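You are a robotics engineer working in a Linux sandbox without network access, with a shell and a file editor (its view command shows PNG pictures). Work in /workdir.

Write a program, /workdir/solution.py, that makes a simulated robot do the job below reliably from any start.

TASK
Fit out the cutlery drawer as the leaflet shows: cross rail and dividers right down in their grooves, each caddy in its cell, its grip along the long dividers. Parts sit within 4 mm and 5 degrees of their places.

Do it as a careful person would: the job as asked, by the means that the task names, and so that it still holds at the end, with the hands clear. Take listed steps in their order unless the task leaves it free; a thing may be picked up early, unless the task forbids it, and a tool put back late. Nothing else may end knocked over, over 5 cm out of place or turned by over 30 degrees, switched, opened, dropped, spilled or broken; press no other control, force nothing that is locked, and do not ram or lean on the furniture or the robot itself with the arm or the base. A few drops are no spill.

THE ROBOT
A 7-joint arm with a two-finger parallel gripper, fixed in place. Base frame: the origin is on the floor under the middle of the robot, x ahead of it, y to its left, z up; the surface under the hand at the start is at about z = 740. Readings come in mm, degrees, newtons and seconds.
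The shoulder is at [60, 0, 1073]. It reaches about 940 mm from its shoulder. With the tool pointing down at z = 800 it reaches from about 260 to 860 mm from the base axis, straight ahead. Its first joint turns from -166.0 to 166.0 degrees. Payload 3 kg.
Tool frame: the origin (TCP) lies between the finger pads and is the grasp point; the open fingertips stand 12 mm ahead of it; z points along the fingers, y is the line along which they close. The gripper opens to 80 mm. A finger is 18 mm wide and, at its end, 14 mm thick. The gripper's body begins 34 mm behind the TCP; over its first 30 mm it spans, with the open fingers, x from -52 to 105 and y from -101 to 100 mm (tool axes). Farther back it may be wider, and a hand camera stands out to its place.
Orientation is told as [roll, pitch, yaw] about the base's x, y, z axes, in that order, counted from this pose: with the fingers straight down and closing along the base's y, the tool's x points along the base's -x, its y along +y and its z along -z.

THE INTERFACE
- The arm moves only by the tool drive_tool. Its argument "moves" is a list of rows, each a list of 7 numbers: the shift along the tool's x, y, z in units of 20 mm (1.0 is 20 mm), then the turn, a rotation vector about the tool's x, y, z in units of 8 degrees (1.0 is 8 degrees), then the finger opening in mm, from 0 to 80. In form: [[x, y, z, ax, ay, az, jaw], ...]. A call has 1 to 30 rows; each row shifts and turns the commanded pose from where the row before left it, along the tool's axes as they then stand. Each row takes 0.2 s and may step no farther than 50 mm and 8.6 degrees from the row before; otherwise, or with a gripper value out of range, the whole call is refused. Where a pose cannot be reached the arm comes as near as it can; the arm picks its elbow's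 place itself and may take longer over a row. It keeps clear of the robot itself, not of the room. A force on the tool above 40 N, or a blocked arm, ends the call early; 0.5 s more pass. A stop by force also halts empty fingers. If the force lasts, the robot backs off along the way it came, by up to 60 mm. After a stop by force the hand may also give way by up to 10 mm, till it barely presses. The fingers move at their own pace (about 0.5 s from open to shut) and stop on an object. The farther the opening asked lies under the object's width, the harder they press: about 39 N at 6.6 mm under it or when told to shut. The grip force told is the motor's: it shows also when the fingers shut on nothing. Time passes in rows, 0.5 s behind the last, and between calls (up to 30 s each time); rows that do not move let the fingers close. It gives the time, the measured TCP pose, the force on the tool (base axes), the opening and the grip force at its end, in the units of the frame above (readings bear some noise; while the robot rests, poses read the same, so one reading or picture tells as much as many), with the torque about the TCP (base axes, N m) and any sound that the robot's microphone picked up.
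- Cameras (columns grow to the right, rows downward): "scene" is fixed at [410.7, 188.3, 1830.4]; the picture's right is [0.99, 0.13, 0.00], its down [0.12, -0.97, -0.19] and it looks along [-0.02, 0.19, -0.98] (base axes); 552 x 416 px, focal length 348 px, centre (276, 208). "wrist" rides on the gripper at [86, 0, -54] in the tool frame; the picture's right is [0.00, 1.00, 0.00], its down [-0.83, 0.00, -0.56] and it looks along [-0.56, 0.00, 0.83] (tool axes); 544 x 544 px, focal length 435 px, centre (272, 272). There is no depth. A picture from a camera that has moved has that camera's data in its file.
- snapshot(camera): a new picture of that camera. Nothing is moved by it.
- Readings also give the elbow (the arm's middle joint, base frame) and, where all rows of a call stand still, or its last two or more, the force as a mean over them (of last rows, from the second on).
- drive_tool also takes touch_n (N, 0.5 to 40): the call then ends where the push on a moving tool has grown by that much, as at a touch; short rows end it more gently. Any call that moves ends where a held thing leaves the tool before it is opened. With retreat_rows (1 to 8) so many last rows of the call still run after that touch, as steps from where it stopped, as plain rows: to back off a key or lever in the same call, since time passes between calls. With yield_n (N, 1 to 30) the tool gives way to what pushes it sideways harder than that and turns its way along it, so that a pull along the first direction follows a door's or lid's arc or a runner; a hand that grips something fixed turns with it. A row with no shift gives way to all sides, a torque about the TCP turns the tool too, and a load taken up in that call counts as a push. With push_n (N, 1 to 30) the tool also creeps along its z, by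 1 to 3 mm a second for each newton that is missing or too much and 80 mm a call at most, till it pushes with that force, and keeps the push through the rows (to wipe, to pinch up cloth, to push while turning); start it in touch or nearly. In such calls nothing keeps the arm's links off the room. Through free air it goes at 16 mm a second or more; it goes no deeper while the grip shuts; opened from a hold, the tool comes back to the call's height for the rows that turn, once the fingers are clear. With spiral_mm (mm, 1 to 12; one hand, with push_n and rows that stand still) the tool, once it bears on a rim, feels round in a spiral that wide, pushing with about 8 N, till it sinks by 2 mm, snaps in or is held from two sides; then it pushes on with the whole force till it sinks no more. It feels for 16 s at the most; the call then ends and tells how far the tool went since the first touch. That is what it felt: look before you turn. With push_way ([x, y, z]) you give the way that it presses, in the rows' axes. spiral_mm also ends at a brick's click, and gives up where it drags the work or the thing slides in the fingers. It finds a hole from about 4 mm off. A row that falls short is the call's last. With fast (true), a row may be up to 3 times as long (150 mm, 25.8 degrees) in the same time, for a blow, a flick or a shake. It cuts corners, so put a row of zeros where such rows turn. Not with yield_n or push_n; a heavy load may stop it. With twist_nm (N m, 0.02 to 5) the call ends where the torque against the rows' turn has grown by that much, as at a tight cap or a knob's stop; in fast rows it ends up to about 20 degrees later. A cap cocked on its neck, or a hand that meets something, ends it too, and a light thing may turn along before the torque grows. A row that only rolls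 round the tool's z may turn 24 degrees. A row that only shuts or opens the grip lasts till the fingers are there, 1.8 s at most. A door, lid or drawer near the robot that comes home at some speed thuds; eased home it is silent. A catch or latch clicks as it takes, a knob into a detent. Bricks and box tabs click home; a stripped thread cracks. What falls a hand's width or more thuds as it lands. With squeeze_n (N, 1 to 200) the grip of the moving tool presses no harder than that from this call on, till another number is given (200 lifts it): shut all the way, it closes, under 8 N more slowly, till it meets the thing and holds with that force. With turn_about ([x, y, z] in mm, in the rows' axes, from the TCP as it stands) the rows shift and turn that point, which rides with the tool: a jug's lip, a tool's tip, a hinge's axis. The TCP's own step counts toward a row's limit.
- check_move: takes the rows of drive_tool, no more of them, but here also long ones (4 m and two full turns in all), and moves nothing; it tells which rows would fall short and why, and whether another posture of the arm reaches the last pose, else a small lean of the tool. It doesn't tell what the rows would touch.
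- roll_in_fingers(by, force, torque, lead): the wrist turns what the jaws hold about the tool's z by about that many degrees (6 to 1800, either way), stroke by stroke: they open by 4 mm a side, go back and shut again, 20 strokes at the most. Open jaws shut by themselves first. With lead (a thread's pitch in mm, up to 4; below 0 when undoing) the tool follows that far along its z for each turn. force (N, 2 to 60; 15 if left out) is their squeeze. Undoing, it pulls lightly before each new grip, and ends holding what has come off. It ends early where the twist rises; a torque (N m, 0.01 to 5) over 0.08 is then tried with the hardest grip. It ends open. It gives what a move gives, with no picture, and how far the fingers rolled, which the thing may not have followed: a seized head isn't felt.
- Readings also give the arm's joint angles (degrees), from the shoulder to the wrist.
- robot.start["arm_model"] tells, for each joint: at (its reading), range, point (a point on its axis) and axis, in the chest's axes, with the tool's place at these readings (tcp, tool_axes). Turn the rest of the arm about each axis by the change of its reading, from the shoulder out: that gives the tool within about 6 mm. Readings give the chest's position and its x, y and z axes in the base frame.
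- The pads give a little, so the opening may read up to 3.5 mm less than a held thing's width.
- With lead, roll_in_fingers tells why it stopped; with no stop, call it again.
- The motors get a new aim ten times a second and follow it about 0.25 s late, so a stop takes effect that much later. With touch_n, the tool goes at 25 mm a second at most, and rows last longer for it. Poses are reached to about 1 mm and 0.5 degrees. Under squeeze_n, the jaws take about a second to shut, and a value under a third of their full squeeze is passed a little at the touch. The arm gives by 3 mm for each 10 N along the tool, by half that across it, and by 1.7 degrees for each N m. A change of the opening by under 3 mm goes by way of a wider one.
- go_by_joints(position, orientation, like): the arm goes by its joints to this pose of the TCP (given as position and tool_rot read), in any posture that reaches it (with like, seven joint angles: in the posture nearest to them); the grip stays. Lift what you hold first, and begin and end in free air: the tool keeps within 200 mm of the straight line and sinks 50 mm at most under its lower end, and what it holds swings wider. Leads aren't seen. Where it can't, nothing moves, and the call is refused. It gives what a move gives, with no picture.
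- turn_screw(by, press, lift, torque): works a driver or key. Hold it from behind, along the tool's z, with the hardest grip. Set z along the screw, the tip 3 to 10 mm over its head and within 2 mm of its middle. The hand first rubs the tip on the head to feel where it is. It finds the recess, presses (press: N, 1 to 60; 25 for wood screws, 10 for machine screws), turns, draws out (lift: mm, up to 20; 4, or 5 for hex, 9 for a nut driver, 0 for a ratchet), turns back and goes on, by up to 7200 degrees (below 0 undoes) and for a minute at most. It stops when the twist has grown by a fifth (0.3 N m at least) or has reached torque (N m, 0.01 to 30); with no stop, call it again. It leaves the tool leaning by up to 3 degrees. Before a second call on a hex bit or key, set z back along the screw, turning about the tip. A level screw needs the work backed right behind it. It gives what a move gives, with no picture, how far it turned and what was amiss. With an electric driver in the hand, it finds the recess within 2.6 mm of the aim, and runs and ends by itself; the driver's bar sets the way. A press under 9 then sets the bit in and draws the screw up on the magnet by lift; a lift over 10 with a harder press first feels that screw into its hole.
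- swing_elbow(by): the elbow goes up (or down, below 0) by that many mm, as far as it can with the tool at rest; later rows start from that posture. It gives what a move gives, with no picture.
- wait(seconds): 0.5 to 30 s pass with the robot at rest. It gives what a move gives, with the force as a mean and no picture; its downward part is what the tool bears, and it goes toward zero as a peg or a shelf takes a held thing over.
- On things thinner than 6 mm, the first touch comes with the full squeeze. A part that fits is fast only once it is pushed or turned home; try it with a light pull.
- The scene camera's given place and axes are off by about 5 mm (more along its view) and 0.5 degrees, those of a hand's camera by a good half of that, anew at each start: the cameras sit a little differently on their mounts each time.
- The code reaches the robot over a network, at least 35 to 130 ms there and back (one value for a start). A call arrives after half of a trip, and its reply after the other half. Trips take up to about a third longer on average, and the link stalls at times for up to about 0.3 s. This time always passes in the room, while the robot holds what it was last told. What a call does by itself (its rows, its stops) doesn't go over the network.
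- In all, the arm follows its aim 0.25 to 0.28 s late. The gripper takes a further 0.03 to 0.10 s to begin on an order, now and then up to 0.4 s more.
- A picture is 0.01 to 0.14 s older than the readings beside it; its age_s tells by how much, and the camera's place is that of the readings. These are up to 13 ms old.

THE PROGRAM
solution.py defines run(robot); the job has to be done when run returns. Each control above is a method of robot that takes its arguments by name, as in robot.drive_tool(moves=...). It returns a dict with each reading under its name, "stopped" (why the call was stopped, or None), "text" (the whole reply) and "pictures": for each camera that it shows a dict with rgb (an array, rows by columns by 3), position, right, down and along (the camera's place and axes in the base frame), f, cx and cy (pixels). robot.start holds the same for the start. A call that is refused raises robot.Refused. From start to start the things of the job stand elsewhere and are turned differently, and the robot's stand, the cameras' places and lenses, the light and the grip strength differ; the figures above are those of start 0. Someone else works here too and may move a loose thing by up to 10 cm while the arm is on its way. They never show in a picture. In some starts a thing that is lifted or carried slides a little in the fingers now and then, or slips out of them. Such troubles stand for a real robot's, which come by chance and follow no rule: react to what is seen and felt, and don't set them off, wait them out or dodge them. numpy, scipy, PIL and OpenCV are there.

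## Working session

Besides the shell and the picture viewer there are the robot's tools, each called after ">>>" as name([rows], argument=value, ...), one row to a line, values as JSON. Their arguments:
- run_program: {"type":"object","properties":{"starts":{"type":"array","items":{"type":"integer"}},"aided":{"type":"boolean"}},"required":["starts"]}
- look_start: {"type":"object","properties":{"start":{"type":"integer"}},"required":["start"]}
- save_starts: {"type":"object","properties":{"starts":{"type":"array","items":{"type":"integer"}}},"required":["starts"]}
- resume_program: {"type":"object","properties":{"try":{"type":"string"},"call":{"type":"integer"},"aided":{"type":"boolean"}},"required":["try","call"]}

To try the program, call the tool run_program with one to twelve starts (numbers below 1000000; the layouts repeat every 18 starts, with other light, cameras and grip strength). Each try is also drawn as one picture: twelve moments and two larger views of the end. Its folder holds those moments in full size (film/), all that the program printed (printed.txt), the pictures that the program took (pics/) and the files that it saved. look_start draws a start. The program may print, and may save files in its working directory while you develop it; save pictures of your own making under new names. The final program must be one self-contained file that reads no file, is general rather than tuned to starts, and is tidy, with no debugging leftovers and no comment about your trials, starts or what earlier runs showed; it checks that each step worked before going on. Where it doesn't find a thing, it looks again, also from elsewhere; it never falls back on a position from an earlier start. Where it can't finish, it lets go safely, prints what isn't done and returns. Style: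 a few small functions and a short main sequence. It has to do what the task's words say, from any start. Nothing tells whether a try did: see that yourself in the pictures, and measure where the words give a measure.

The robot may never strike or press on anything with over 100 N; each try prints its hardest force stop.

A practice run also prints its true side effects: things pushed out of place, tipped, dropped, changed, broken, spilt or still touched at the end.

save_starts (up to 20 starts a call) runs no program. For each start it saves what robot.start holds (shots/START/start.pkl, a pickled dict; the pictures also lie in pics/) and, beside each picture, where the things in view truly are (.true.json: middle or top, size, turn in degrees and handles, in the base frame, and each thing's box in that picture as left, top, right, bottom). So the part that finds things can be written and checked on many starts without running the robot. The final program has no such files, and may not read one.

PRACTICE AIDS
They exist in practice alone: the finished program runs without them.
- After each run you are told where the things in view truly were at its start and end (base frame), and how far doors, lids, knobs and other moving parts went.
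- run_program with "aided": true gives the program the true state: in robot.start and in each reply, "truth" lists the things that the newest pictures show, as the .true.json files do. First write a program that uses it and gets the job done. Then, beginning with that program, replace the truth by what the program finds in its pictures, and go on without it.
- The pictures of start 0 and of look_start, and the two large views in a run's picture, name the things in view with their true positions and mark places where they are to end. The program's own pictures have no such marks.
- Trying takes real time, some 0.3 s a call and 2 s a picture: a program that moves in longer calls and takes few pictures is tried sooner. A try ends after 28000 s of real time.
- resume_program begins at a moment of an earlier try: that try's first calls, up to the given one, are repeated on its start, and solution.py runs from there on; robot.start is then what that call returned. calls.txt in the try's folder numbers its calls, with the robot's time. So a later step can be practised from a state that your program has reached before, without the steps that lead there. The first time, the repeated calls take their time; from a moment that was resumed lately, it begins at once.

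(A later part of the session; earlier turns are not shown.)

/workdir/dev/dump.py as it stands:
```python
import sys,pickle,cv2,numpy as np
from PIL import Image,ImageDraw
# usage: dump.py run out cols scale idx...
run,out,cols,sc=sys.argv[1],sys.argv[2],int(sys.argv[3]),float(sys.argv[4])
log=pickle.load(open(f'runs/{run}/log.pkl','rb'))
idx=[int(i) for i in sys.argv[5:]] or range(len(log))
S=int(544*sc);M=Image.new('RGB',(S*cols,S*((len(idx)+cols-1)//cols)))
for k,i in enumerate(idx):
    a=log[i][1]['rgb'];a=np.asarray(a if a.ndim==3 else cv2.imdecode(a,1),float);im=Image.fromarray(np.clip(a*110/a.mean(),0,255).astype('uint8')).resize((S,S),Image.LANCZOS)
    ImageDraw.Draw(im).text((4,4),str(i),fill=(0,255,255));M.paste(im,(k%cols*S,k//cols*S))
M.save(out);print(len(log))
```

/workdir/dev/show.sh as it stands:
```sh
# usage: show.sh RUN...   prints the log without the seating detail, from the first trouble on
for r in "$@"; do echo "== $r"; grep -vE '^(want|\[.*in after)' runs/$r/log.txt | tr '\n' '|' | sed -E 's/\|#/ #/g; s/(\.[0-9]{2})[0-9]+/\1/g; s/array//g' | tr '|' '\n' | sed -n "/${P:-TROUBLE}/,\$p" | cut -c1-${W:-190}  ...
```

>>> run_program(starts=[27,28,29,30,31,32,33,34,35,36,37,38], aided=true)

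```text
start 27: the program ran to its end; ended at 850 s after 518 calls; force stops 0; side effects: none; picture: runs/034_start27/film.png
truly, at the start (base frame, mm): cutlery drawer box middle [272.0, 514.0, 782.0], turned -40.0 degrees; notched cross rail middle [107.0, 682.0, 774.0], turned 46.0 degrees; long divider middle [-1.0, 786.0, 774.0], turned 46.0 degrees; long divider middle [35.0, 751.0, 774.0], turned 46.0 degrees; long divider middle [71.0, 716.0, 774.0], turned 46.0 degrees; short divider middle [420.0, 216.0, 774.0], turned 51.0 degrees; short divider middle [483.0, 166.0, 774.0], turned 51.0 degrees; green caddy middle [447.0, 318.0, 775.0], turned -119.0 degrees; white caddy middle [595.0, 171.0, 775.0], turned -75.0 degrees; white caddy middle [539.0, 378.0, 775.0], turned -39.0 degrees; green caddy middle [687.0, 300.0, 775.0], turned 162.0 degrees; cutlery drawer parts board middle [518.0, 273.0, 752.0], turned -39.0 degrees
truly, at the end (base frame, mm): cutlery drawer box middle [272.0, 514.0, 782.0], turned -40.0 degrees; notched cross rail middle [331.0, 586.0, 773.0], turned 140.0 degrees; long divider middle [339.0, 492.0, 773.0], turned 50.0 degrees; long divider middle [237.0, 576.0, 773.0], turned 50.0 degrees; long divider middle [288.0, 534.0, 773.0], turned 50.0 degrees; short divider middle [238.0, 524.0, 773.0], turned 140.0 degrees; short divider middle [288.0, 482.0, 773.0], turned 140.0 degrees; green caddy middle [277.0, 677.0, 774.0], turned -40.0 degrees; white caddy middle [378.0, 593.0, 774.0], turned -40.0 degrees; white caddy middle [327.0, 635.0, 774.0], turned -39.0 degrees; green caddy middle [429.0, 550.0, 774.0], turned 141.0 degrees; cutlery drawer parts board middle [53.0, 734.0, 752.0], turned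 -44.0 degrees; cutlery drawer leaflet middle [487.0, 805.0, 873.0], turned -37.0 degrees; cutlery drawer parts board middle [518.0, 272.0, 752.0], turned -39.0 degrees
truly, parts that move: brown spares box left lid wing turns from 90 (shut) to 0 (open) degrees: 0 at the start, 0 to 0 on the way, 0 at the end; brown spares box tuck flap turns from 90 (shut) to 0 (open) degrees: -0 at the start, -0 to -0 on the way, -0 at the end; brown spares box left back ear turns from 90 (shut) to 0 (open) degrees: 0 at the start, 0 to 0 on the way, 0 at the end; brown spares box lid turns from 90 (shut) to 0 (open) degrees: -0 at the start, -0 to -0 on the way, -0 at the end
10 seated; []

start 28: the program ran to its end; ended at 1289 s after 843 calls; force stops 0; side effects: none; picture: runs/034_start28/film.png
truly, at the start (base frame, mm): cutlery drawer box middle [347.0, 510.0, 782.0], turned 139.0 degrees; notched cross rail middle [185.0, 700.0, 774.0], turned 48.0 degrees; long divider middle [73.0, 800.0, 774.0], turned 48.0 degrees; long divider middle [110.0, 767.0, 774.0], turned 48.0 degrees; long divider middle [147.0, 733.0, 774.0], turned 48.0 degrees; short divider middle [453.0, 247.0, 774.0], turned 45.0 degrees; short divider middle [509.0, 191.0, 774.0], turned 45.0 degrees; green caddy middle [520.0, 329.0, 775.0], turned -45.0 degrees; white caddy middle [585.0, 151.0, 775.0], turned -83.0 degrees; white caddy middle [587.0, 396.0, 775.0], turned -45.0 degrees; green caddy middle [677.0, 297.0, 775.0], turned -90.0 degrees; cutlery drawer parts board middle [129.0, 750.0, 752.0], turned -42.0 degrees
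truly, at the end (base frame, mm): cutlery drawer box middle [348.0, 509.0, 782.0], turned 139.0 degrees; notched cross rail middle [287.0, 439.0, 773.0], turned 139.0 degrees; long divider middle [281.0, 534.0, 773.0], turned -131.0 degrees; long divider middle [382.0, 447.0, 773.0], turned -131.0 degrees; long divider middle [331.0, 490.0, 773.0], turned -131.0 degrees; short divider middle [382.0, 499.0, 773.0], turned 139.0 degrees; short divider middle [331.0, 543.0, 773.0], turned 139.0 degrees; green caddy middle [340.0, 349.0, 774.0], turned 139.0 degrees; white caddy middle [288.0, 390.0, 774.0], turned 140.0 degrees; white caddy middle [239.0, 434.0, 774.0], turned 139.0 degrees; green caddy middle [189.0, 478.0, 774.0], turned 139.0 degrees; cutlery drawer parts board middle [555.0, 293.0, 752.0], turned -45.0 degrees; cutlery drawer parts board middle [130.0, 749.0, 752.0], turned -42.0 degrees; cutlery drawer leaflet middle [561.0, 748.0, 873.0], turned -42.0 degrees
truly, parts that move: brown spares box left lid wing turns from 90 (shut) to 0 (open) degrees: 0 at the start, 0 to 0 on the way, 0 at the end; brown spares box tuck flap turns from 90 (shut) to 0 (open) degrees: -0 at the start, -0 to -0 on the way, -0 at the end
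10 seated; ['arm was stopped: stopped in row 8: the', 'arm was stopped: stopped in row 8: the']

start 29: the program ran to its end; ended at 846 s after 526 calls; force stops 0; side effects: none; picture: runs/034_start29/film.png
truly, at the start (base frame, mm): cutlery drawer box middle [360.0, 540.0, 782.0], turned -43.0 degrees; notched cross rail middle [197.0, 710.0, 774.0], turned 43.0 degrees; long divider middle [95.0, 819.0, 774.0], turned 43.0 degrees; long divider middle [129.0, 783.0, 774.0], turned 43.0 degrees; long divider middle [163.0, 746.0, 774.0], turned 43.0 degrees; short divider middle [460.0, 227.0, 774.0], turned 52.0 degrees; short divider middle [522.0, 177.0, 774.0], turned 52.0 degrees; green caddy middle [481.0, 317.0, 775.0], turned -14.0 degrees; white caddy middle [568.0, 235.0, 775.0], turned -130.0 degrees; white caddy middle [552.0, 433.0, 775.0], turned -82.0 degrees; green caddy middle [678.0, 356.0, 775.0], turned 168.0 degrees
truly, at the end (base frame, mm): cutlery drawer box middle [360.0, 541.0, 782.0], turned -43.0 degrees; notched cross rail middle [423.0, 610.0, 773.0], turned 137.0 degrees; long divider middle [426.0, 514.0, 773.0], turned 47.0 degrees; long divider middle [328.0, 605.0, 773.0], turned 47.0 degrees; long divider middle [377.0, 559.0, 773.0], turned 47.0 degrees; short divider middle [326.0, 553.0, 773.0], turned 137.0 degrees; short divider middle [374.0, 508.0, 773.0], turned 137.0 degrees; green caddy middle [374.0, 702.0, 774.0], turned -43.0 degrees; white caddy middle [471.0, 614.0, 774.0], turned -43.0 degrees; white caddy middle [423.0, 658.0, 774.0], turned -42.0 degrees; green caddy middle [520.0, 569.0, 774.0], turned 137.0 degrees; cutlery drawer parts board middle [147.0, 763.0, 752.0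], turned -47.0 degrees; cutlery drawer leaflet middle [646.0, 750.0, 873.0], turned -56.0 degrees; cutlery drawer parts board middle [557.0, 284.0, 752.0], turned -38.0 degrees
10 seated; []

start 30: the program ran to its end; ended at 864 s after 548 calls; force stops 0; side effects: none; picture: runs/034_start30/film.png
truly, at the start (base frame, mm): cutlery drawer box middle [388.0, 424.0, 782.0], turned -46.0 degrees; notched cross rail middle [210.0, 564.0, 774.0], turned 46.0 degrees; long divider middle [103.0, 669.0, 774.0], turned 46.0 degrees; long divider middle [139.0, 634.0, 774.0], turned 46.0 degrees; long divider middle [174.0, 599.0, 774.0], turned 46.0 degrees; short divider middle [478.0, 138.0, 774.0], turned 45.0 degrees; short divider middle [534.0, 81.0, 774.0], turned 45.0 degrees; green caddy middle [541.0, 200.0, 775.0], turned -7.0 degrees; white caddy middle [610.0, 123.0, 775.0], turned -158.0 degrees; white caddy middle [651.0, 356.0, 771.0], turned 61.0 degrees; green caddy middle [752.0, 235.0, 774.0], turned 161.0 degrees; cutlery drawer parts board middle [581.0, 184.0, 752.0], turned -45.0 degrees
truly, at the end (base frame, mm): cutlery drawer box middle [388.0, 425.0, 782.0], turned -46.0 degrees; notched cross rail middle [455.0, 489.0, 773.0], turned 134.0 degrees; long divider middle [452.0, 394.0, 773.0], turned 44.0 degrees; long divider middle [361.0, 490.0, 773.0], turned 44.0 degrees; long divider middle [407.0, 442.0, 773.0], turned 44.0 degrees; short divider middle [355.0, 438.0, 773.0], turned 134.0 degrees; short divider middle [400.0, 391.0, 773.0], turned 134.0 degrees; green caddy middle [413.0, 585.0, 774.0], turned -46.0 degrees; white caddy middle [503.0, 491.0, 774.0], turned 134.0 degrees; white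 caddy middle [459.0, 538.0, 774.0], turned 134.0 degrees; green caddy middle [548.0, 443.0, 774.0], turned 134.0 degrees; cutlery drawer parts board middle [155.0, 618.0, 752.0], turned -44.0 degrees; cutlery drawer leaflet middle [647.0, 628.0, 873.0], turned -45.0 degrees; cutlery drawer parts board middle [581.0, 184.0, 752.0], turned -45.0 degrees
truly, parts that move: brown spares box left lid wing turns from 90 (shut) to 0 (open) degrees: 0 at the start, 0 to 0 on the way, 0 at the end; brown spares box tuck flap turns from 90 (shut) to 0 (open) degrees: -0 at the start, -0 to -0 on the way, -0 at the end; brown spares box lid turns from 90 (shut) to 0 (open) degrees: -0 at the start, -0 to -0 on the way, -0 at the end
10 seated; ['arm was stopped: stopped in row 1: the']

start 31: the program ran to its end; ended at 16 s after 8 calls; force stops 0; side effects: none; picture: runs/034_start31/film.png
truly, at the start (base frame, mm): cutlery drawer box middle [283.0, 452.0, 782.0], turned -45.0 degrees; notched cross rail middle [133.0, 607.0, 774.0], turned 45.0 degrees; long divider middle [27.0, 713.0, 774.0], turned 45.0 degrees; long divider middle [62.0, 678.0, 774.0], turned 45.0 degrees; long divider middle [98.0, 643.0, 774.0], turned 45.0 degrees; short divider middle [375.0, 168.0, 774.0], turned 39.0 degrees; short divider middle [425.0, 106.0, 774.0], turned 39.0 degrees; green caddy middle [447.0, 254.0, 775.0], turned -66.0 degrees; white caddy middle [512.0, 186.0, 775.0], turned 141.0 degrees; white caddy middle [509.0, 357.0, 775.0], turned -15.0 degrees; green caddy middle [676.0, 420.0, 766.0], turned 151.0 degrees; cutlery drawer leaflet middle [547.0, 710.0, 873.0], turned -43.0 degrees; cutlery drawer parts board middle [482.0,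 202.0, 752.0], turned -51.0 degrees
truly, at the end (base frame, mm): cutlery drawer box middle [283.0, 452.0, 782.0], turned -45.0 degrees; notched cross rail middle [133.0, 607.0, 774.0], turned 45.0 degrees; long divider middle [27.0, 713.0, 774.0], turned 45.0 degrees; long divider middle [62.0, 678.0, 774.0], turned 45.0 degrees; long divider middle [98.0, 643.0, 774.0], turned 45.0 degrees; short divider middle [375.0, 168.0, 774.0], turned 39.0 degrees; short divider middle [425.0, 106.0, 774.0], turned 39.0 degrees; green caddy middle [447.0, 254.0, 775.0], turned -66.0 degrees; white caddy middle [512.0, 186.0, 775.0], turned 141.0 degrees; white caddy middle [509.0, 357.0, 775.0], turned -15.0 degrees; green caddy middle [676.0, 420.0, 766.0], turned 151.0 degrees
0 seated; [] Not done, because the arm can't reach its aim. Still to be put in: cro

start 32: the program ran to its end; ended at 927 s after 565 calls; force stops 0; side effects: none; picture: runs/034_start32/film.png
truly, at the start (base frame, mm): cutlery drawer box middle [463.0, 495.0, 782.0], turned -46.0 degrees; notched cross rail middle [309.0, 678.0, 774.0], turned 50.0 degrees; long divider middle [195.0, 776.0, 774.0], turned 50.0 degrees; long divider middle [233.0, 743.0, 774.0], turned 50.0 degrees; long divider middle [271.0, 711.0, 774.0], turned 50.0 degrees; short divider middle [541.0, 206.0, 774.0], turned 42.0 degrees; short divider middle [594.0, 146.0, 774.0], turned 42.0 degrees; green caddy middle [578.0, 293.0, 775.0], turned -93.0 degrees; white caddy middle [724.0, 129.0, 773.0], turned 180.0 degrees; white caddy middle [653.0, 379.0, 775.0], turned -107.0 degrees; green caddy middle [840.0, 401.0, 766.0], turned 48.0 degrees; cutlery drawer parts board middle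 [646.0, 246.0, 752.0], turned -48.0 degrees
truly, at the end (base frame, mm): cutlery drawer box middle [463.0, 496.0, 782.0], turned -46.0 degrees; notched cross rail middle [529.0, 562.0, 773.0], turned 134.0 degrees; long divider middle [527.0, 467.0, 773.0], turned 44.0 degrees; long divider middle [435.0, 561.0, 773.0], turned 44.0 degrees; long divider middle [481.0, 514.0, 773.0], turned 44.0 degrees; short divider middle [430.0, 510.0, 773.0], turned 134.0 degrees; short divider middle [475.0, 463.0, 773.0], turned 134.0 degrees; green caddy middle [486.0, 657.0, 774.0], turned 134.0 degrees; white caddy middle [577.0, 563.0, 774.0], turned 134.0 degrees; white caddy middle [532.0, 610.0, 774.0], turned -43.0 degrees; green caddy middle [624.0, 516.0, 774.0], turned -46.0 degrees; cutlery drawer parts board middle [252.0, 727.0, 752.0], turned -40.0 degrees; cutlery drawer leaflet middle [736.0, 687.0, 873.0], turned -33.0 degrees; cutlery drawer parts board middle [646.0, 246.0, 752.0], turned -48.0 degrees
truly, parts that move: brown spares box left lid wing turns from 90 (shut) to 0 (open) degrees: 0 at the start, 0 to 0 on the way, 0 at the end; brown spares box tuck flap turns from 90 (shut) to 0 (open) degrees: -0 at the start, -0 to -0 on the way, -0 at the end; brown spares box lid turns from 90 (shut) to 0 (open) degrees: -0 at the start, -0 to -0 on the way, -0 at the end
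10 seated; []

start 33: the program ran to its end; ended at 810 s after 518 calls; force stops 0; side effects: none; picture: runs/034_start33/film.png
truly, at the start (base frame, mm): cutlery drawer box middle [368.0, 400.0, 782.0], turned -44.0 degrees; notched cross rail middle [174.0, 526.0, 774.0], turned 48.0 degrees; long divider middle [63.0, 626.0, 774.0], turned 48.0 degrees; long divider middle [100.0, 593.0, 774.0], turned 48.0 degrees; long divider middle [137.0, 559.0, 774.0], turned 48.0 degrees; short divider middle [470.0, 78.0, 774.0], turned 53.0 degrees; short divider middle [534.0, 30.0, 774.0], turned 53.0 degrees; green caddy middle [545.0, 164.0, 775.0], turned -113.0 degrees; white caddy middle [601.0, 98.0, 775.0], turned 35.0 degrees; white caddy middle [614.0, 312.0, 772.0], turned -96.0 degrees; green caddy middle [716.0, 139.0, 775.0], turned -56.0 degrees; cutlery drawer parts board middle [118.0, 576.0, 752.0], turned -42.0 degrees
truly, at the end (base frame, mm): cutlery drawer box middle [368.0, 400.0, 782.0], turned -44.0 degrees; notched cross rail middle [433.0, 467.0, 773.0], turned 136.0 degrees; long divider middle [433.0, 372.0, 773.0], turned 46.0 degrees; long divider middle [339.0, 464.0, 773.0], turned 46.0 degrees; long divider middle [385.0, 418.0, 773.0], turned 46.0 degrees; short divider middle [334.0, 413.0, 773.0], turned 136.0 degrees; short divider middle [381.0, 367.0, 773.0], turned 136.0 degrees; green caddy middle [387.0, 561.0, 774.0], turned -44.0 degrees; white caddy middle [481.0, 469.0, 774.0], turned 136.0 degrees; white caddy middle [435.0, 515.0, 774.0], turned -45.0 degrees; green caddy middle [530.0, 424.0, 774.0], turned -44.0 degrees; cutlery drawer leaflet middle [613.0, 584.0, 873.0], turned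 -43.0 degrees; cutlery drawer parts board middle [117.0, 577.0, 752.0], turned -42.0 degrees; cutlery drawer parts board middle [566.0, 137.0, 752.0], turned -37.0 degrees
truly, parts that move: brown spares box left lid wing turns from 90 (shut) to 0 (open) degrees: 0 at the start, 0 to 0 on the way, 0 at the end; brown spares box tuck flap turns from 90 (shut) to 0 (open) degrees: -0 at the start, -0 to -0 on the way, -0 at the end; brown spares box left back ear turns from 90 (shut) to 0 (open) degrees: 0 at the start, 0 to 0 on the way, 0 at the end
10 seated; []

start 34: the program ran to its end; ended at 1001 s after 601 calls; force stops 0; side effects: none; picture: runs/034_start34/film.png
truly, at the start (base frame, mm): cutlery drawer box middle [418.0, 519.0, 782.0], turned -40.0 degrees; notched cross rail middle [271.0, 709.0, 774.0], turned 43.0 degrees; long divider middle [170.0, 820.0, 774.0], turned 43.0 degrees; long divider middle [203.0, 783.0, 774.0], turned 43.0 degrees; long divider middle [237.0, 746.0, 774.0], turned 43.0 degrees; short divider middle [532.0, 234.0, 774.0], turned 46.0 degrees; short divider middle [589.0, 178.0, 774.0], turned 46.0 degrees; green caddy middle [598.0, 316.0, 775.0], turned -44.0 degrees; white caddy middle [666.0, 178.0, 775.0], turned -75.0 degrees; white caddy middle [659.0, 404.0, 775.0], turned 14.0 degrees; green caddy middle [711.0, 271.0, 775.0], turned -60.0 degrees
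truly, at the end (base frame, mm): cutlery drawer box middle [419.0, 520.0, 782.0], turned -40.0 degrees; notched cross rail middle [478.0, 591.0, 773.0], turned 140.0 degrees; long divider middle [485.0, 496.0, 773.0], turned 50.0 degrees; long divider middle [384.0, 582.0, 773.0], turned 50.0 degrees; long divider middle [435.0, 539.0, 773.0], turned 50.0 degrees; short divider middle [384.0, 530.0, 773.0], turned 140.0 degrees; short divider middle [434.0, 487.0, 773.0], turned 139.0 degrees; green caddy middle [426.0, 680.0, 774.0], turned -40.0 degrees; white caddy middle [527.0, 598.0, 774.0], turned -40.0 degrees; white caddy middle [476.0, 639.0, 774.0], turned -40.0 degrees; green caddy middle [578.0, 554.0, 774.0], turned -40.0 degrees; cutlery drawer parts board middle [220.0, 765.0, 752.0], turned -47.0 degrees; cutlery drawer parts board middle [634.0, 281.0, 752.0], turned -44.0 degrees; cutlery drawer leaflet middle [716.0, 762.0, 873.0], turned -50.0 degrees
truly, parts that move: brown spares box left lid wing turns from 90 (shut) to 0 (open) degrees: 0 at the start, 0 to 0 on the way, 0 at the end
10 seated; ['arm was stopped: stopped in row 7: the', 'arm was stopped: stopped in row 7: the', 'arm was stopped: stopped in row 8: the']

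start 35: the program ran to its end; ended at 951 s after 592 calls; force stops 0; side effects: none; picture: runs/034_start35/film.png
truly, at the start (base frame, mm): cutlery drawer box middle [400.0, 567.0, 782.0], turned -47.0 degrees; notched cross rail middle [244.0, 725.0, 774.0], turned 44.0 degrees; long divider middle [139.0, 832.0, 774.0], turned 44.0 degrees; long divider middle [174.0, 796.0, 774.0], turned 44.0 degrees; long divider middle [209.0, 761.0, 774.0], turned 44.0 degrees; short divider middle [503.0, 248.0, 774.0], turned 42.0 degrees; short divider middle [556.0, 189.0, 774.0], turned 42.0 degrees; green caddy middle [588.0, 299.0, 775.0], turned -70.0 degrees; white caddy middle [689.0, 213.0, 775.0], turned 17.0 degrees; white caddy middle [636.0, 438.0, 775.0], turned -86.0 degrees; green caddy middle [741.0, 310.0, 775.0], turned -175.0 degrees
truly, at the end (base frame, mm): cutlery drawer box middle [400.0, 567.0, 782.0], turned -47.0 degrees; notched cross rail middle [468.0, 631.0, 773.0], turned 133.0 degrees; long divider middle [464.0, 536.0, 773.0], turned 43.0 degrees; long divider middle [374.0, 633.0, 773.0], turned 43.0 degrees; long divider middle [419.0, 584.0, 773.0], turned 43.0 degrees; short divider middle [367.0, 581.0, 773.0], turned 133.0 degrees; short divider middle [412.0, 533.0, 773.0], turned 133.0 degrees; green caddy middle [427.0, 726.0, 774.0], turned 133.0 degrees; white caddy middle [516.0, 630.0, 774.0], turned -47.0 degrees; white caddy middle [472.0, 679.0, 774.0], turned -47.0 degrees; green caddy middle [561.0, 580.0, 774.0], turned 133.0 degrees; cutlery drawer parts board middle [192.0, 778.0, 752.0], turned -46.0 degrees; cutlery drawer leaflet middle [605.0, 826.0, 873.0], turned -44.0 degrees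; cutlery drawer parts board middle [607.0, 289.0, 752.0], turned -48.0 degrees
truly, parts that move: brown spares box left lid wing turns from 90 (shut) to 0 (open) degrees: 0 at the start, 0 to 0 on the way, 0 at the end; brown spares box tuck flap turns from 90 (shut) to 0 (open) degrees: -0 at the start, -0 to -0 on the way, -0 at the end; brown spares box lid turns from 90 (shut) to 0 (open) degrees: -0 at the start, -0 to -0 on the way, -0 at the end
10 seated; ['arm was stopped: stopped in row 7: the', 'short divider slid in the fingers']

start 36: the program ran to its end; ended at 2784 s after 1066 calls; force stops 0; side effects: none; picture: runs/034_start36/film.png
truly, at the start (base frame, mm): cutlery drawer box middle [462.0, 475.0, 782.0], turned -45.0 degrees; notched cross rail middle [290.0, 646.0, 774.0], turned 53.0 degrees; long divider middle [170.0, 736.0, 774.0], turned 53.0 degrees; long divider middle [210.0, 706.0, 774.0], turned 53.0 degrees; long divider middle [250.0, 676.0, 774.0], turned 53.0 degrees; short divider middle [555.0, 203.0, 774.0], turned 44.0 degrees; short divider middle [611.0, 146.0, 774.0], turned 44.0 degrees; green caddy middle [669.0, 337.0, 775.0], turned 175.0 degrees; white caddy middle [726.0, 196.0, 775.0], turned 82.0 degrees; white caddy middle [760.0, 450.0, 766.0], turned -161.0 degrees; green caddy middle [829.0, 388.0, 766.0], turned -144.0 degrees; cutlery drawer parts board middle [659.0, 248.0, 752.0], turned -46.0 degrees
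truly, at the end (base frame, mm): cutlery drawer box middle [462.0, 475.0, 782.0], turned -45.0 degrees; notched cross rail middle [528.0, 541.0, 773.0], turned 135.0 degrees; long divider middle [374.0, 593.0, 765.0], turned 45.0 degrees; long divider middle [433.0, 540.0, 773.0], turned 45.0 degrees; long divider middle [480.0, 494.0, 773.0], turned 45.0 degrees; short divider middle [611.0, 146.0, 774.0], turned 44.0 degrees; green caddy middle [669.0, 337.0, 775.0], turned 175.0 degrees; white caddy middle [726.0, 196.0, 775.0], turned 82.0 degrees; white caddy middle [760.0, 450.0, 766.0], turned -161.0 degrees; green caddy middle [829.0, 388.0, 766.0], turned -144.0 degrees
3 seated; ['arm was stopped: stopped in row 13: th', 'long divider is out of reach', 'long divider is out of reach', 'long divider is out of reach', 'long divider is out of reach', 'long divider is out of reach'] Not done, because the long divider is out of reach. Still to be put in

start 37: the program ran to its end; ended at 1301 s after 728 calls; force stops 0; side effects: none; picture: runs/034_start37/film.png
truly, at the start (base frame, mm): cutlery drawer box middle [398.0, 582.0, 782.0], turned -44.0 degrees; notched cross rail middle [189.0, 701.0, 774.0], turned 47.0 degrees; long divider middle [80.0, 804.0, 774.0], turned 47.0 degrees; long divider middle [116.0, 770.0, 774.0], turned 47.0 degrees; long divider middle [153.0, 736.0, 774.0], turned 47.0 degrees; short divider middle [509.0, 261.0, 774.0], turned 37.0 degrees; short divider middle [557.0, 198.0, 774.0], turned 37.0 degrees; green caddy middle [587.0, 333.0, 775.0], turned -53.0 degrees; white caddy middle [711.0, 187.0, 772.0], turned 20.0 degrees; white caddy middle [662.0, 390.0, 775.0], turned -53.0 degrees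; green caddy middle [786.0, 304.0, 775.0], turned -177.0 degrees; cutlery drawer parts board middle [135.0, 753.0, 752.0], turned -43.0 degrees
truly, at the end (base frame, mm): cutlery drawer box middle [399.0, 582.0, 782.0], turned -44.0 degrees; notched cross rail middle [463.0, 649.0, 773.0], turned 136.0 degrees; long divider middle [464.0, 554.0, 773.0], turned 46.0 degrees; long divider middle [369.0, 647.0, 773.0], turned 46.0 degrees; long divider middle [416.0, 601.0, 773.0], turned 46.0 degrees; short divider middle [365.0, 595.0, 773.0], turned 136.0 degrees; short divider middle [412.0, 549.0, 773.0], turned 135.0 degrees; green caddy middle [418.0, 742.0, 774.0], turned 135.0 degrees; white caddy middle [512.0, 652.0, 774.0], turned -44.0 degrees; white caddy middle [464.0, 695.0, 774.0], turned 136.0 degrees; green caddy middle [559.0, 604.0, 774.0], turned 135.0 degrees; cutlery drawer leaflet middle [635.0, 807.0, 873.0], turned -41.0 degrees; cutlery drawer parts board middle [134.0, 753.0, 752.0], turned -43.0 degrees; cutlery drawer parts board middle [616.0, 294.0, 752.0], turned -53.0 degrees
truly, parts that move: brown spares box left lid wing turns from 90 (shut) to 0 (open) degrees: 0 at the start, 0 to 0 on the way, 0 at the end; brown spares box tuck flap turns from 90 (shut) to 0 (open) degrees: -0 at the start, -0 to -0 on the way, -0 at the end; brown spares box left back ear turns from 90 (shut) to 0 (open) degrees: 0 at the start, 0 to 0 on the way, 0 at the end
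10 seated; ['arm was stopped: stopped in row 7: the', 'short divider slid in the fingers', 'arm was stopped: stopped in row 7: the', 'fingers missed the caddy', 'caddy is out of reach']

start 38: the program ran to its end; ended at 1021 s after 629 calls; force stops 0; side effects: none; picture: runs/034_start38/film.png
truly, at the start (base frame, mm): cutlery drawer box middle [472.0, 502.0, 782.0], turned 131.0 degrees; notched cross rail middle [276.0, 651.0, 774.0], turned 51.0 degrees; long divider middle [160.0, 746.0, 774.0], turned 51.0 degrees; long divider middle [199.0, 714.0, 774.0], turned 51.0 degrees; long divider middle [237.0, 683.0, 774.0], turned 51.0 degrees; short divider middle [559.0, 212.0, 774.0], turned 45.0 degrees; short divider middle [615.0, 156.0, 774.0], turned 45.0 degrees; green caddy middle [626.0, 293.0, 775.0], turned -45.0 degrees; white caddy middle [697.0, 223.0, 775.0], turned -45.0 degrees; white caddy middle [701.0, 392.0, 775.0], turned -140.0 degrees; green caddy middle [775.0, 249.0, 775.0], turned -135.0 degrees; cutlery drawer parts board middle [661.0, 258.0, 752.0], turned -45.0 degrees
truly, at the end (base frame, mm): cutlery drawer box middle [472.0, 502.0, 782.0], turned 131.0 degrees; notched cross rail middle [402.0, 441.0, 773.0], turned 131.0 degrees; long divider middle [409.0, 535.0, 773.0], turned -139.0 degrees; long divider middle [496.0, 436.0, 773.0], turned -139.0 degrees; long divider middle [452.0, 486.0, 773.0], turned -139.0 degrees; short divider middle [504.0, 487.0, 773.0], turned 131.0 degrees; short divider middle [461.0, 537.0, 773.0], turned 131.0 degrees; green caddy middle [440.0, 343.0, 774.0], turned 131.0 degrees; white caddy middle [353.0, 443.0, 774.0], turned 131.0 degrees;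 white caddy middle [397.0, 392.0, 774.0], turned -49.0 degrees; green caddy middle [310.0, 492.0, 774.0], turned 131.0 degrees; cutlery drawer parts board middle [218.0, 698.0, 752.0], turned -39.0 degrees; cutlery drawer parts board middle [661.0, 258.0, 752.0], turned -45.0 degrees
truly, parts that move: brown spares box left lid wing turns from 90 (shut) to 0 (open) degrees: 0 at the start, 0 to 0 on the way, 0 at the end; brown spares box tuck flap turns from 90 (shut) to 0 (open) degrees: -0 at the start, -0 to -0 on the way, -0 at the end
10 seated; ['short divider slid in the fingers', 'fingers missed the caddy']
```

```bash
cd /workdir; cat runs/034_start31/log.txt runs/034_start31/calls.txt | cut -c1-200; P=TROUBLE N=14 W=200 sh dev/show.sh 034_start36; python3 dev/dump.py 034_start31 /tmp/b.png 3 0.6; ls runs/034_start31/pics
```

```text
#0
#1
drawer [0.25, 0.2]
Not done, because the arm can't reach its aim. Still to be put in: cross rail, long divider, long divider, long divider, short divider, short divider, caddy, caddy, caddy, caddy.
1 0.1 s snapshot
2 5.5 s drive_tool
3 5.5 s snapshot
4 10.9 s drive_tool
5 11.7 s drive_tool
6 12.4 s drive_tool
7 13.2 s drive_tool
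8 15.8 s drive_tool
== 034_start36
TROUBLE the arm was stopped: stopped in row 13: the held thing left the tool; the commanded pose is now the measured one #29 #30
drawer 0.9 [ 0. -0.1 0. 0. 0. 0. ] #31 #32 #33
seek long divider ['wood'] [] #34 #35 #36
seek long divider [] [] #37 #38 #39
seek long divider [] [] #40 #41
drawer 0.88 [-0.1 -0.3 0. 0. 0. 0. ] #42 #43 #44
seek long divider ['wood'] [('lo', 'wo', 95, 36, ([374.3, 592.9, 765.9]), 0)] #45 #46 #47
close 3 0.96 [377.8 592.3 761.8] 5.44 moved [ 2.2 -5.3 -4. -5.7 -0.3 -0. ]
PART long divider wood
TROUBLE the long divider is out of reach #48 #49 #50
seek long divider [] [] #51 #52 #53
seek long divider [] [] #54 #55
drawer 0.93 [ 0.1 0.2 0. 0. 0. -0. ] #56 #57 #58
seek long divider ['wood'] [('lo', 'wo', 93, 40, ([374.8, 592.8, 765.3]), 0)] #59 #60 #61
2
000_scene.json
000_scene.png
000_wrist.json
000_wrist.png
001_scene.json
001_scene.png
004_wrist.json
004_wrist.png
```

View /tmp/b.png

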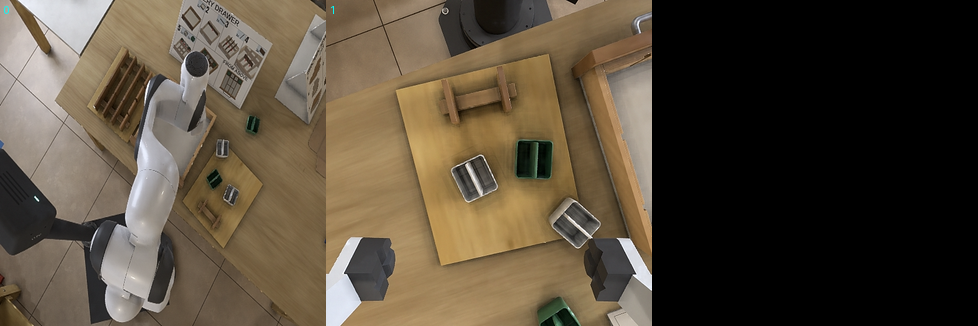

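```bash
cd /workdir; grep -vE '^(want|\[.*in after)' runs/034_start37/log.txt | tr '\n' '|' | sed -E 's/\|#/ #/g; s/(\.[0-9]{2})[0-9]+/\1/g; s/array//g' | tr '|' '\n' | grep -B9 -A16 'missed the caddy' | cut -c1-200; echo; grep -vE '^(want|\[.*in after)' runs/034_start38/log.txt | tr '\n' '|' | sed -E 's/\|#/ #/g; s/(\.[0-9]{2})[0-9]+/\1/g; s/array//g' | tr '|' '\n' | grep -B4 -A6 'missed the caddy' | cut -c1-200
```

```text
held [ -5. 0. -35.3 0. 8. 0. ]
TROUBLE the arm was stopped: stopped in row 7: the held thing left the tool; the commanded pose is now the measured one #80 #81
drawer 0.88 [ 0.1 0.1 0. 0. 0. -0. ] #82 #83 #84
seek caddy ['white'] [('ca', 'wh', 76, 58, ([629. , 415.5, 776.4]), 0), ('ca', 'wo', 63, 35, ([561. , 766.6, 770.3]), 122), ('ca', 'wh', 54, 38, ([667.1, 636. , 802.5]), 127), ('ca', 'wh', 60, 43, ([6
close 1 0.17 [624.1 416. 776.4] 1.39 moved [-2.9 3.3 0. 0.1 -1.5 -0.3] #86 #87 #88
close 3 0.56 [668.2 650. 790.8] 129.01 moved [-10.6 -14.3 -1.5 1.2 -0.2 -6.1]
PART caddy white
turn 59 39.02 4.26e-06 [ 0. 26. 25. -69.3 -69.3 -69.3] [ 20. -154. 111.9 69.3 -69.3 -69.3]
grip 0.0 [ 0. -0.2 0. -0. -0. 0. ]
TROUBLE the fingers missed the caddy #89 #90
drawer 0.86 [-0.2 0.2 0. 0. 0. 0. ] #91 #92 #93
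seek caddy ['white'] [('ca', 'wh', 63, 41, ([679.9, 688.2, 793.4]), 130), ('ca', 'wh', 61, 30, ([717.1, 700.5, 838.6]), 129)] #94 #95 #96
close 3 0.57 [679.2 690. 796.7] 119.55 moved [ 1.8 0.3 -0.4 -4.1 -10.1 -2.7]
PART caddy white
TROUBLE the caddy is out of reach #97 #98 #99
seek caddy [] [('ca', 'wh', 80, 61, ([663.9, 342.3, 776.3]), 0), ('ca', 'gr', 62, 58, ([785. , 302.5, 775.1]), 0), ('ca', 'wh', 78, 60, ([708.4, 186.3, 773.8]), 11)] #100
close 1 0.82 [663.4 342.9 776.6] 0.17 moved [-0.1 1. 0.3 0.4 0. -0.1]
PART caddy white
grip 3.4 [ 0.3 0.1 0.2 0. -0. -0. ] #101
held [ 5.2 0. -35.2 0. -8. 0. ] #102 #103
width 3.6 marks
in hand 1.0 [-0. 1.1 -0.6 -0. -0.1 0. ]
drawer 0.73 [ 1. -0.5 0. 0. 0. -0. ]
seated [ 0.3 0.3 -0.3 0.3 0.4 -0.3] [ 0.5 0.2 2.3 0.5 -0.3 3.3] #104 #105
drawer 0.9 [-0.8 0.3 0. 0. 0. 0. ]
inspect caddy 0.71 [-1.9 -0.9 -0.9 0. -0. -0.1] #106

inspect caddy 0.78 [ 1. 0.9 -0.4 0.1 -0.3 -0.2] #71
close 1 0.86 [695.6 222. 776.6] 0.23 moved [-0.4 0.3 0. 0.1 0.2 -0.2]
PART caddy white
grip 0.1 [ 0.1 0. -0.1 0. 0. 0. ]
TROUBLE the fingers missed the caddy #72 #73
drawer 0.87 [0.1 0.1 0. 0. 0. 0. ] #74 #75 #76
seek caddy ['white'] [('ca', 'wh', 81, 57, ([643.3, 277.2, 776.3]), 0), ('ca', 'gr', 68, 60, ([774.7, 248.4, 776.1]), 0)] #77
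close 1 0.85 [643.1 276.6 776.6] 0.21 moved [-0.5 -0.5 0.4 -0.6 -0.2 -0. ]
PART caddy white
grip 3.4 [ 0. 0.1 -0.1 0. 0. 0. ] #78
held [ 0. 0. -35.4 0. -0.4 0. ] #79 #80
```

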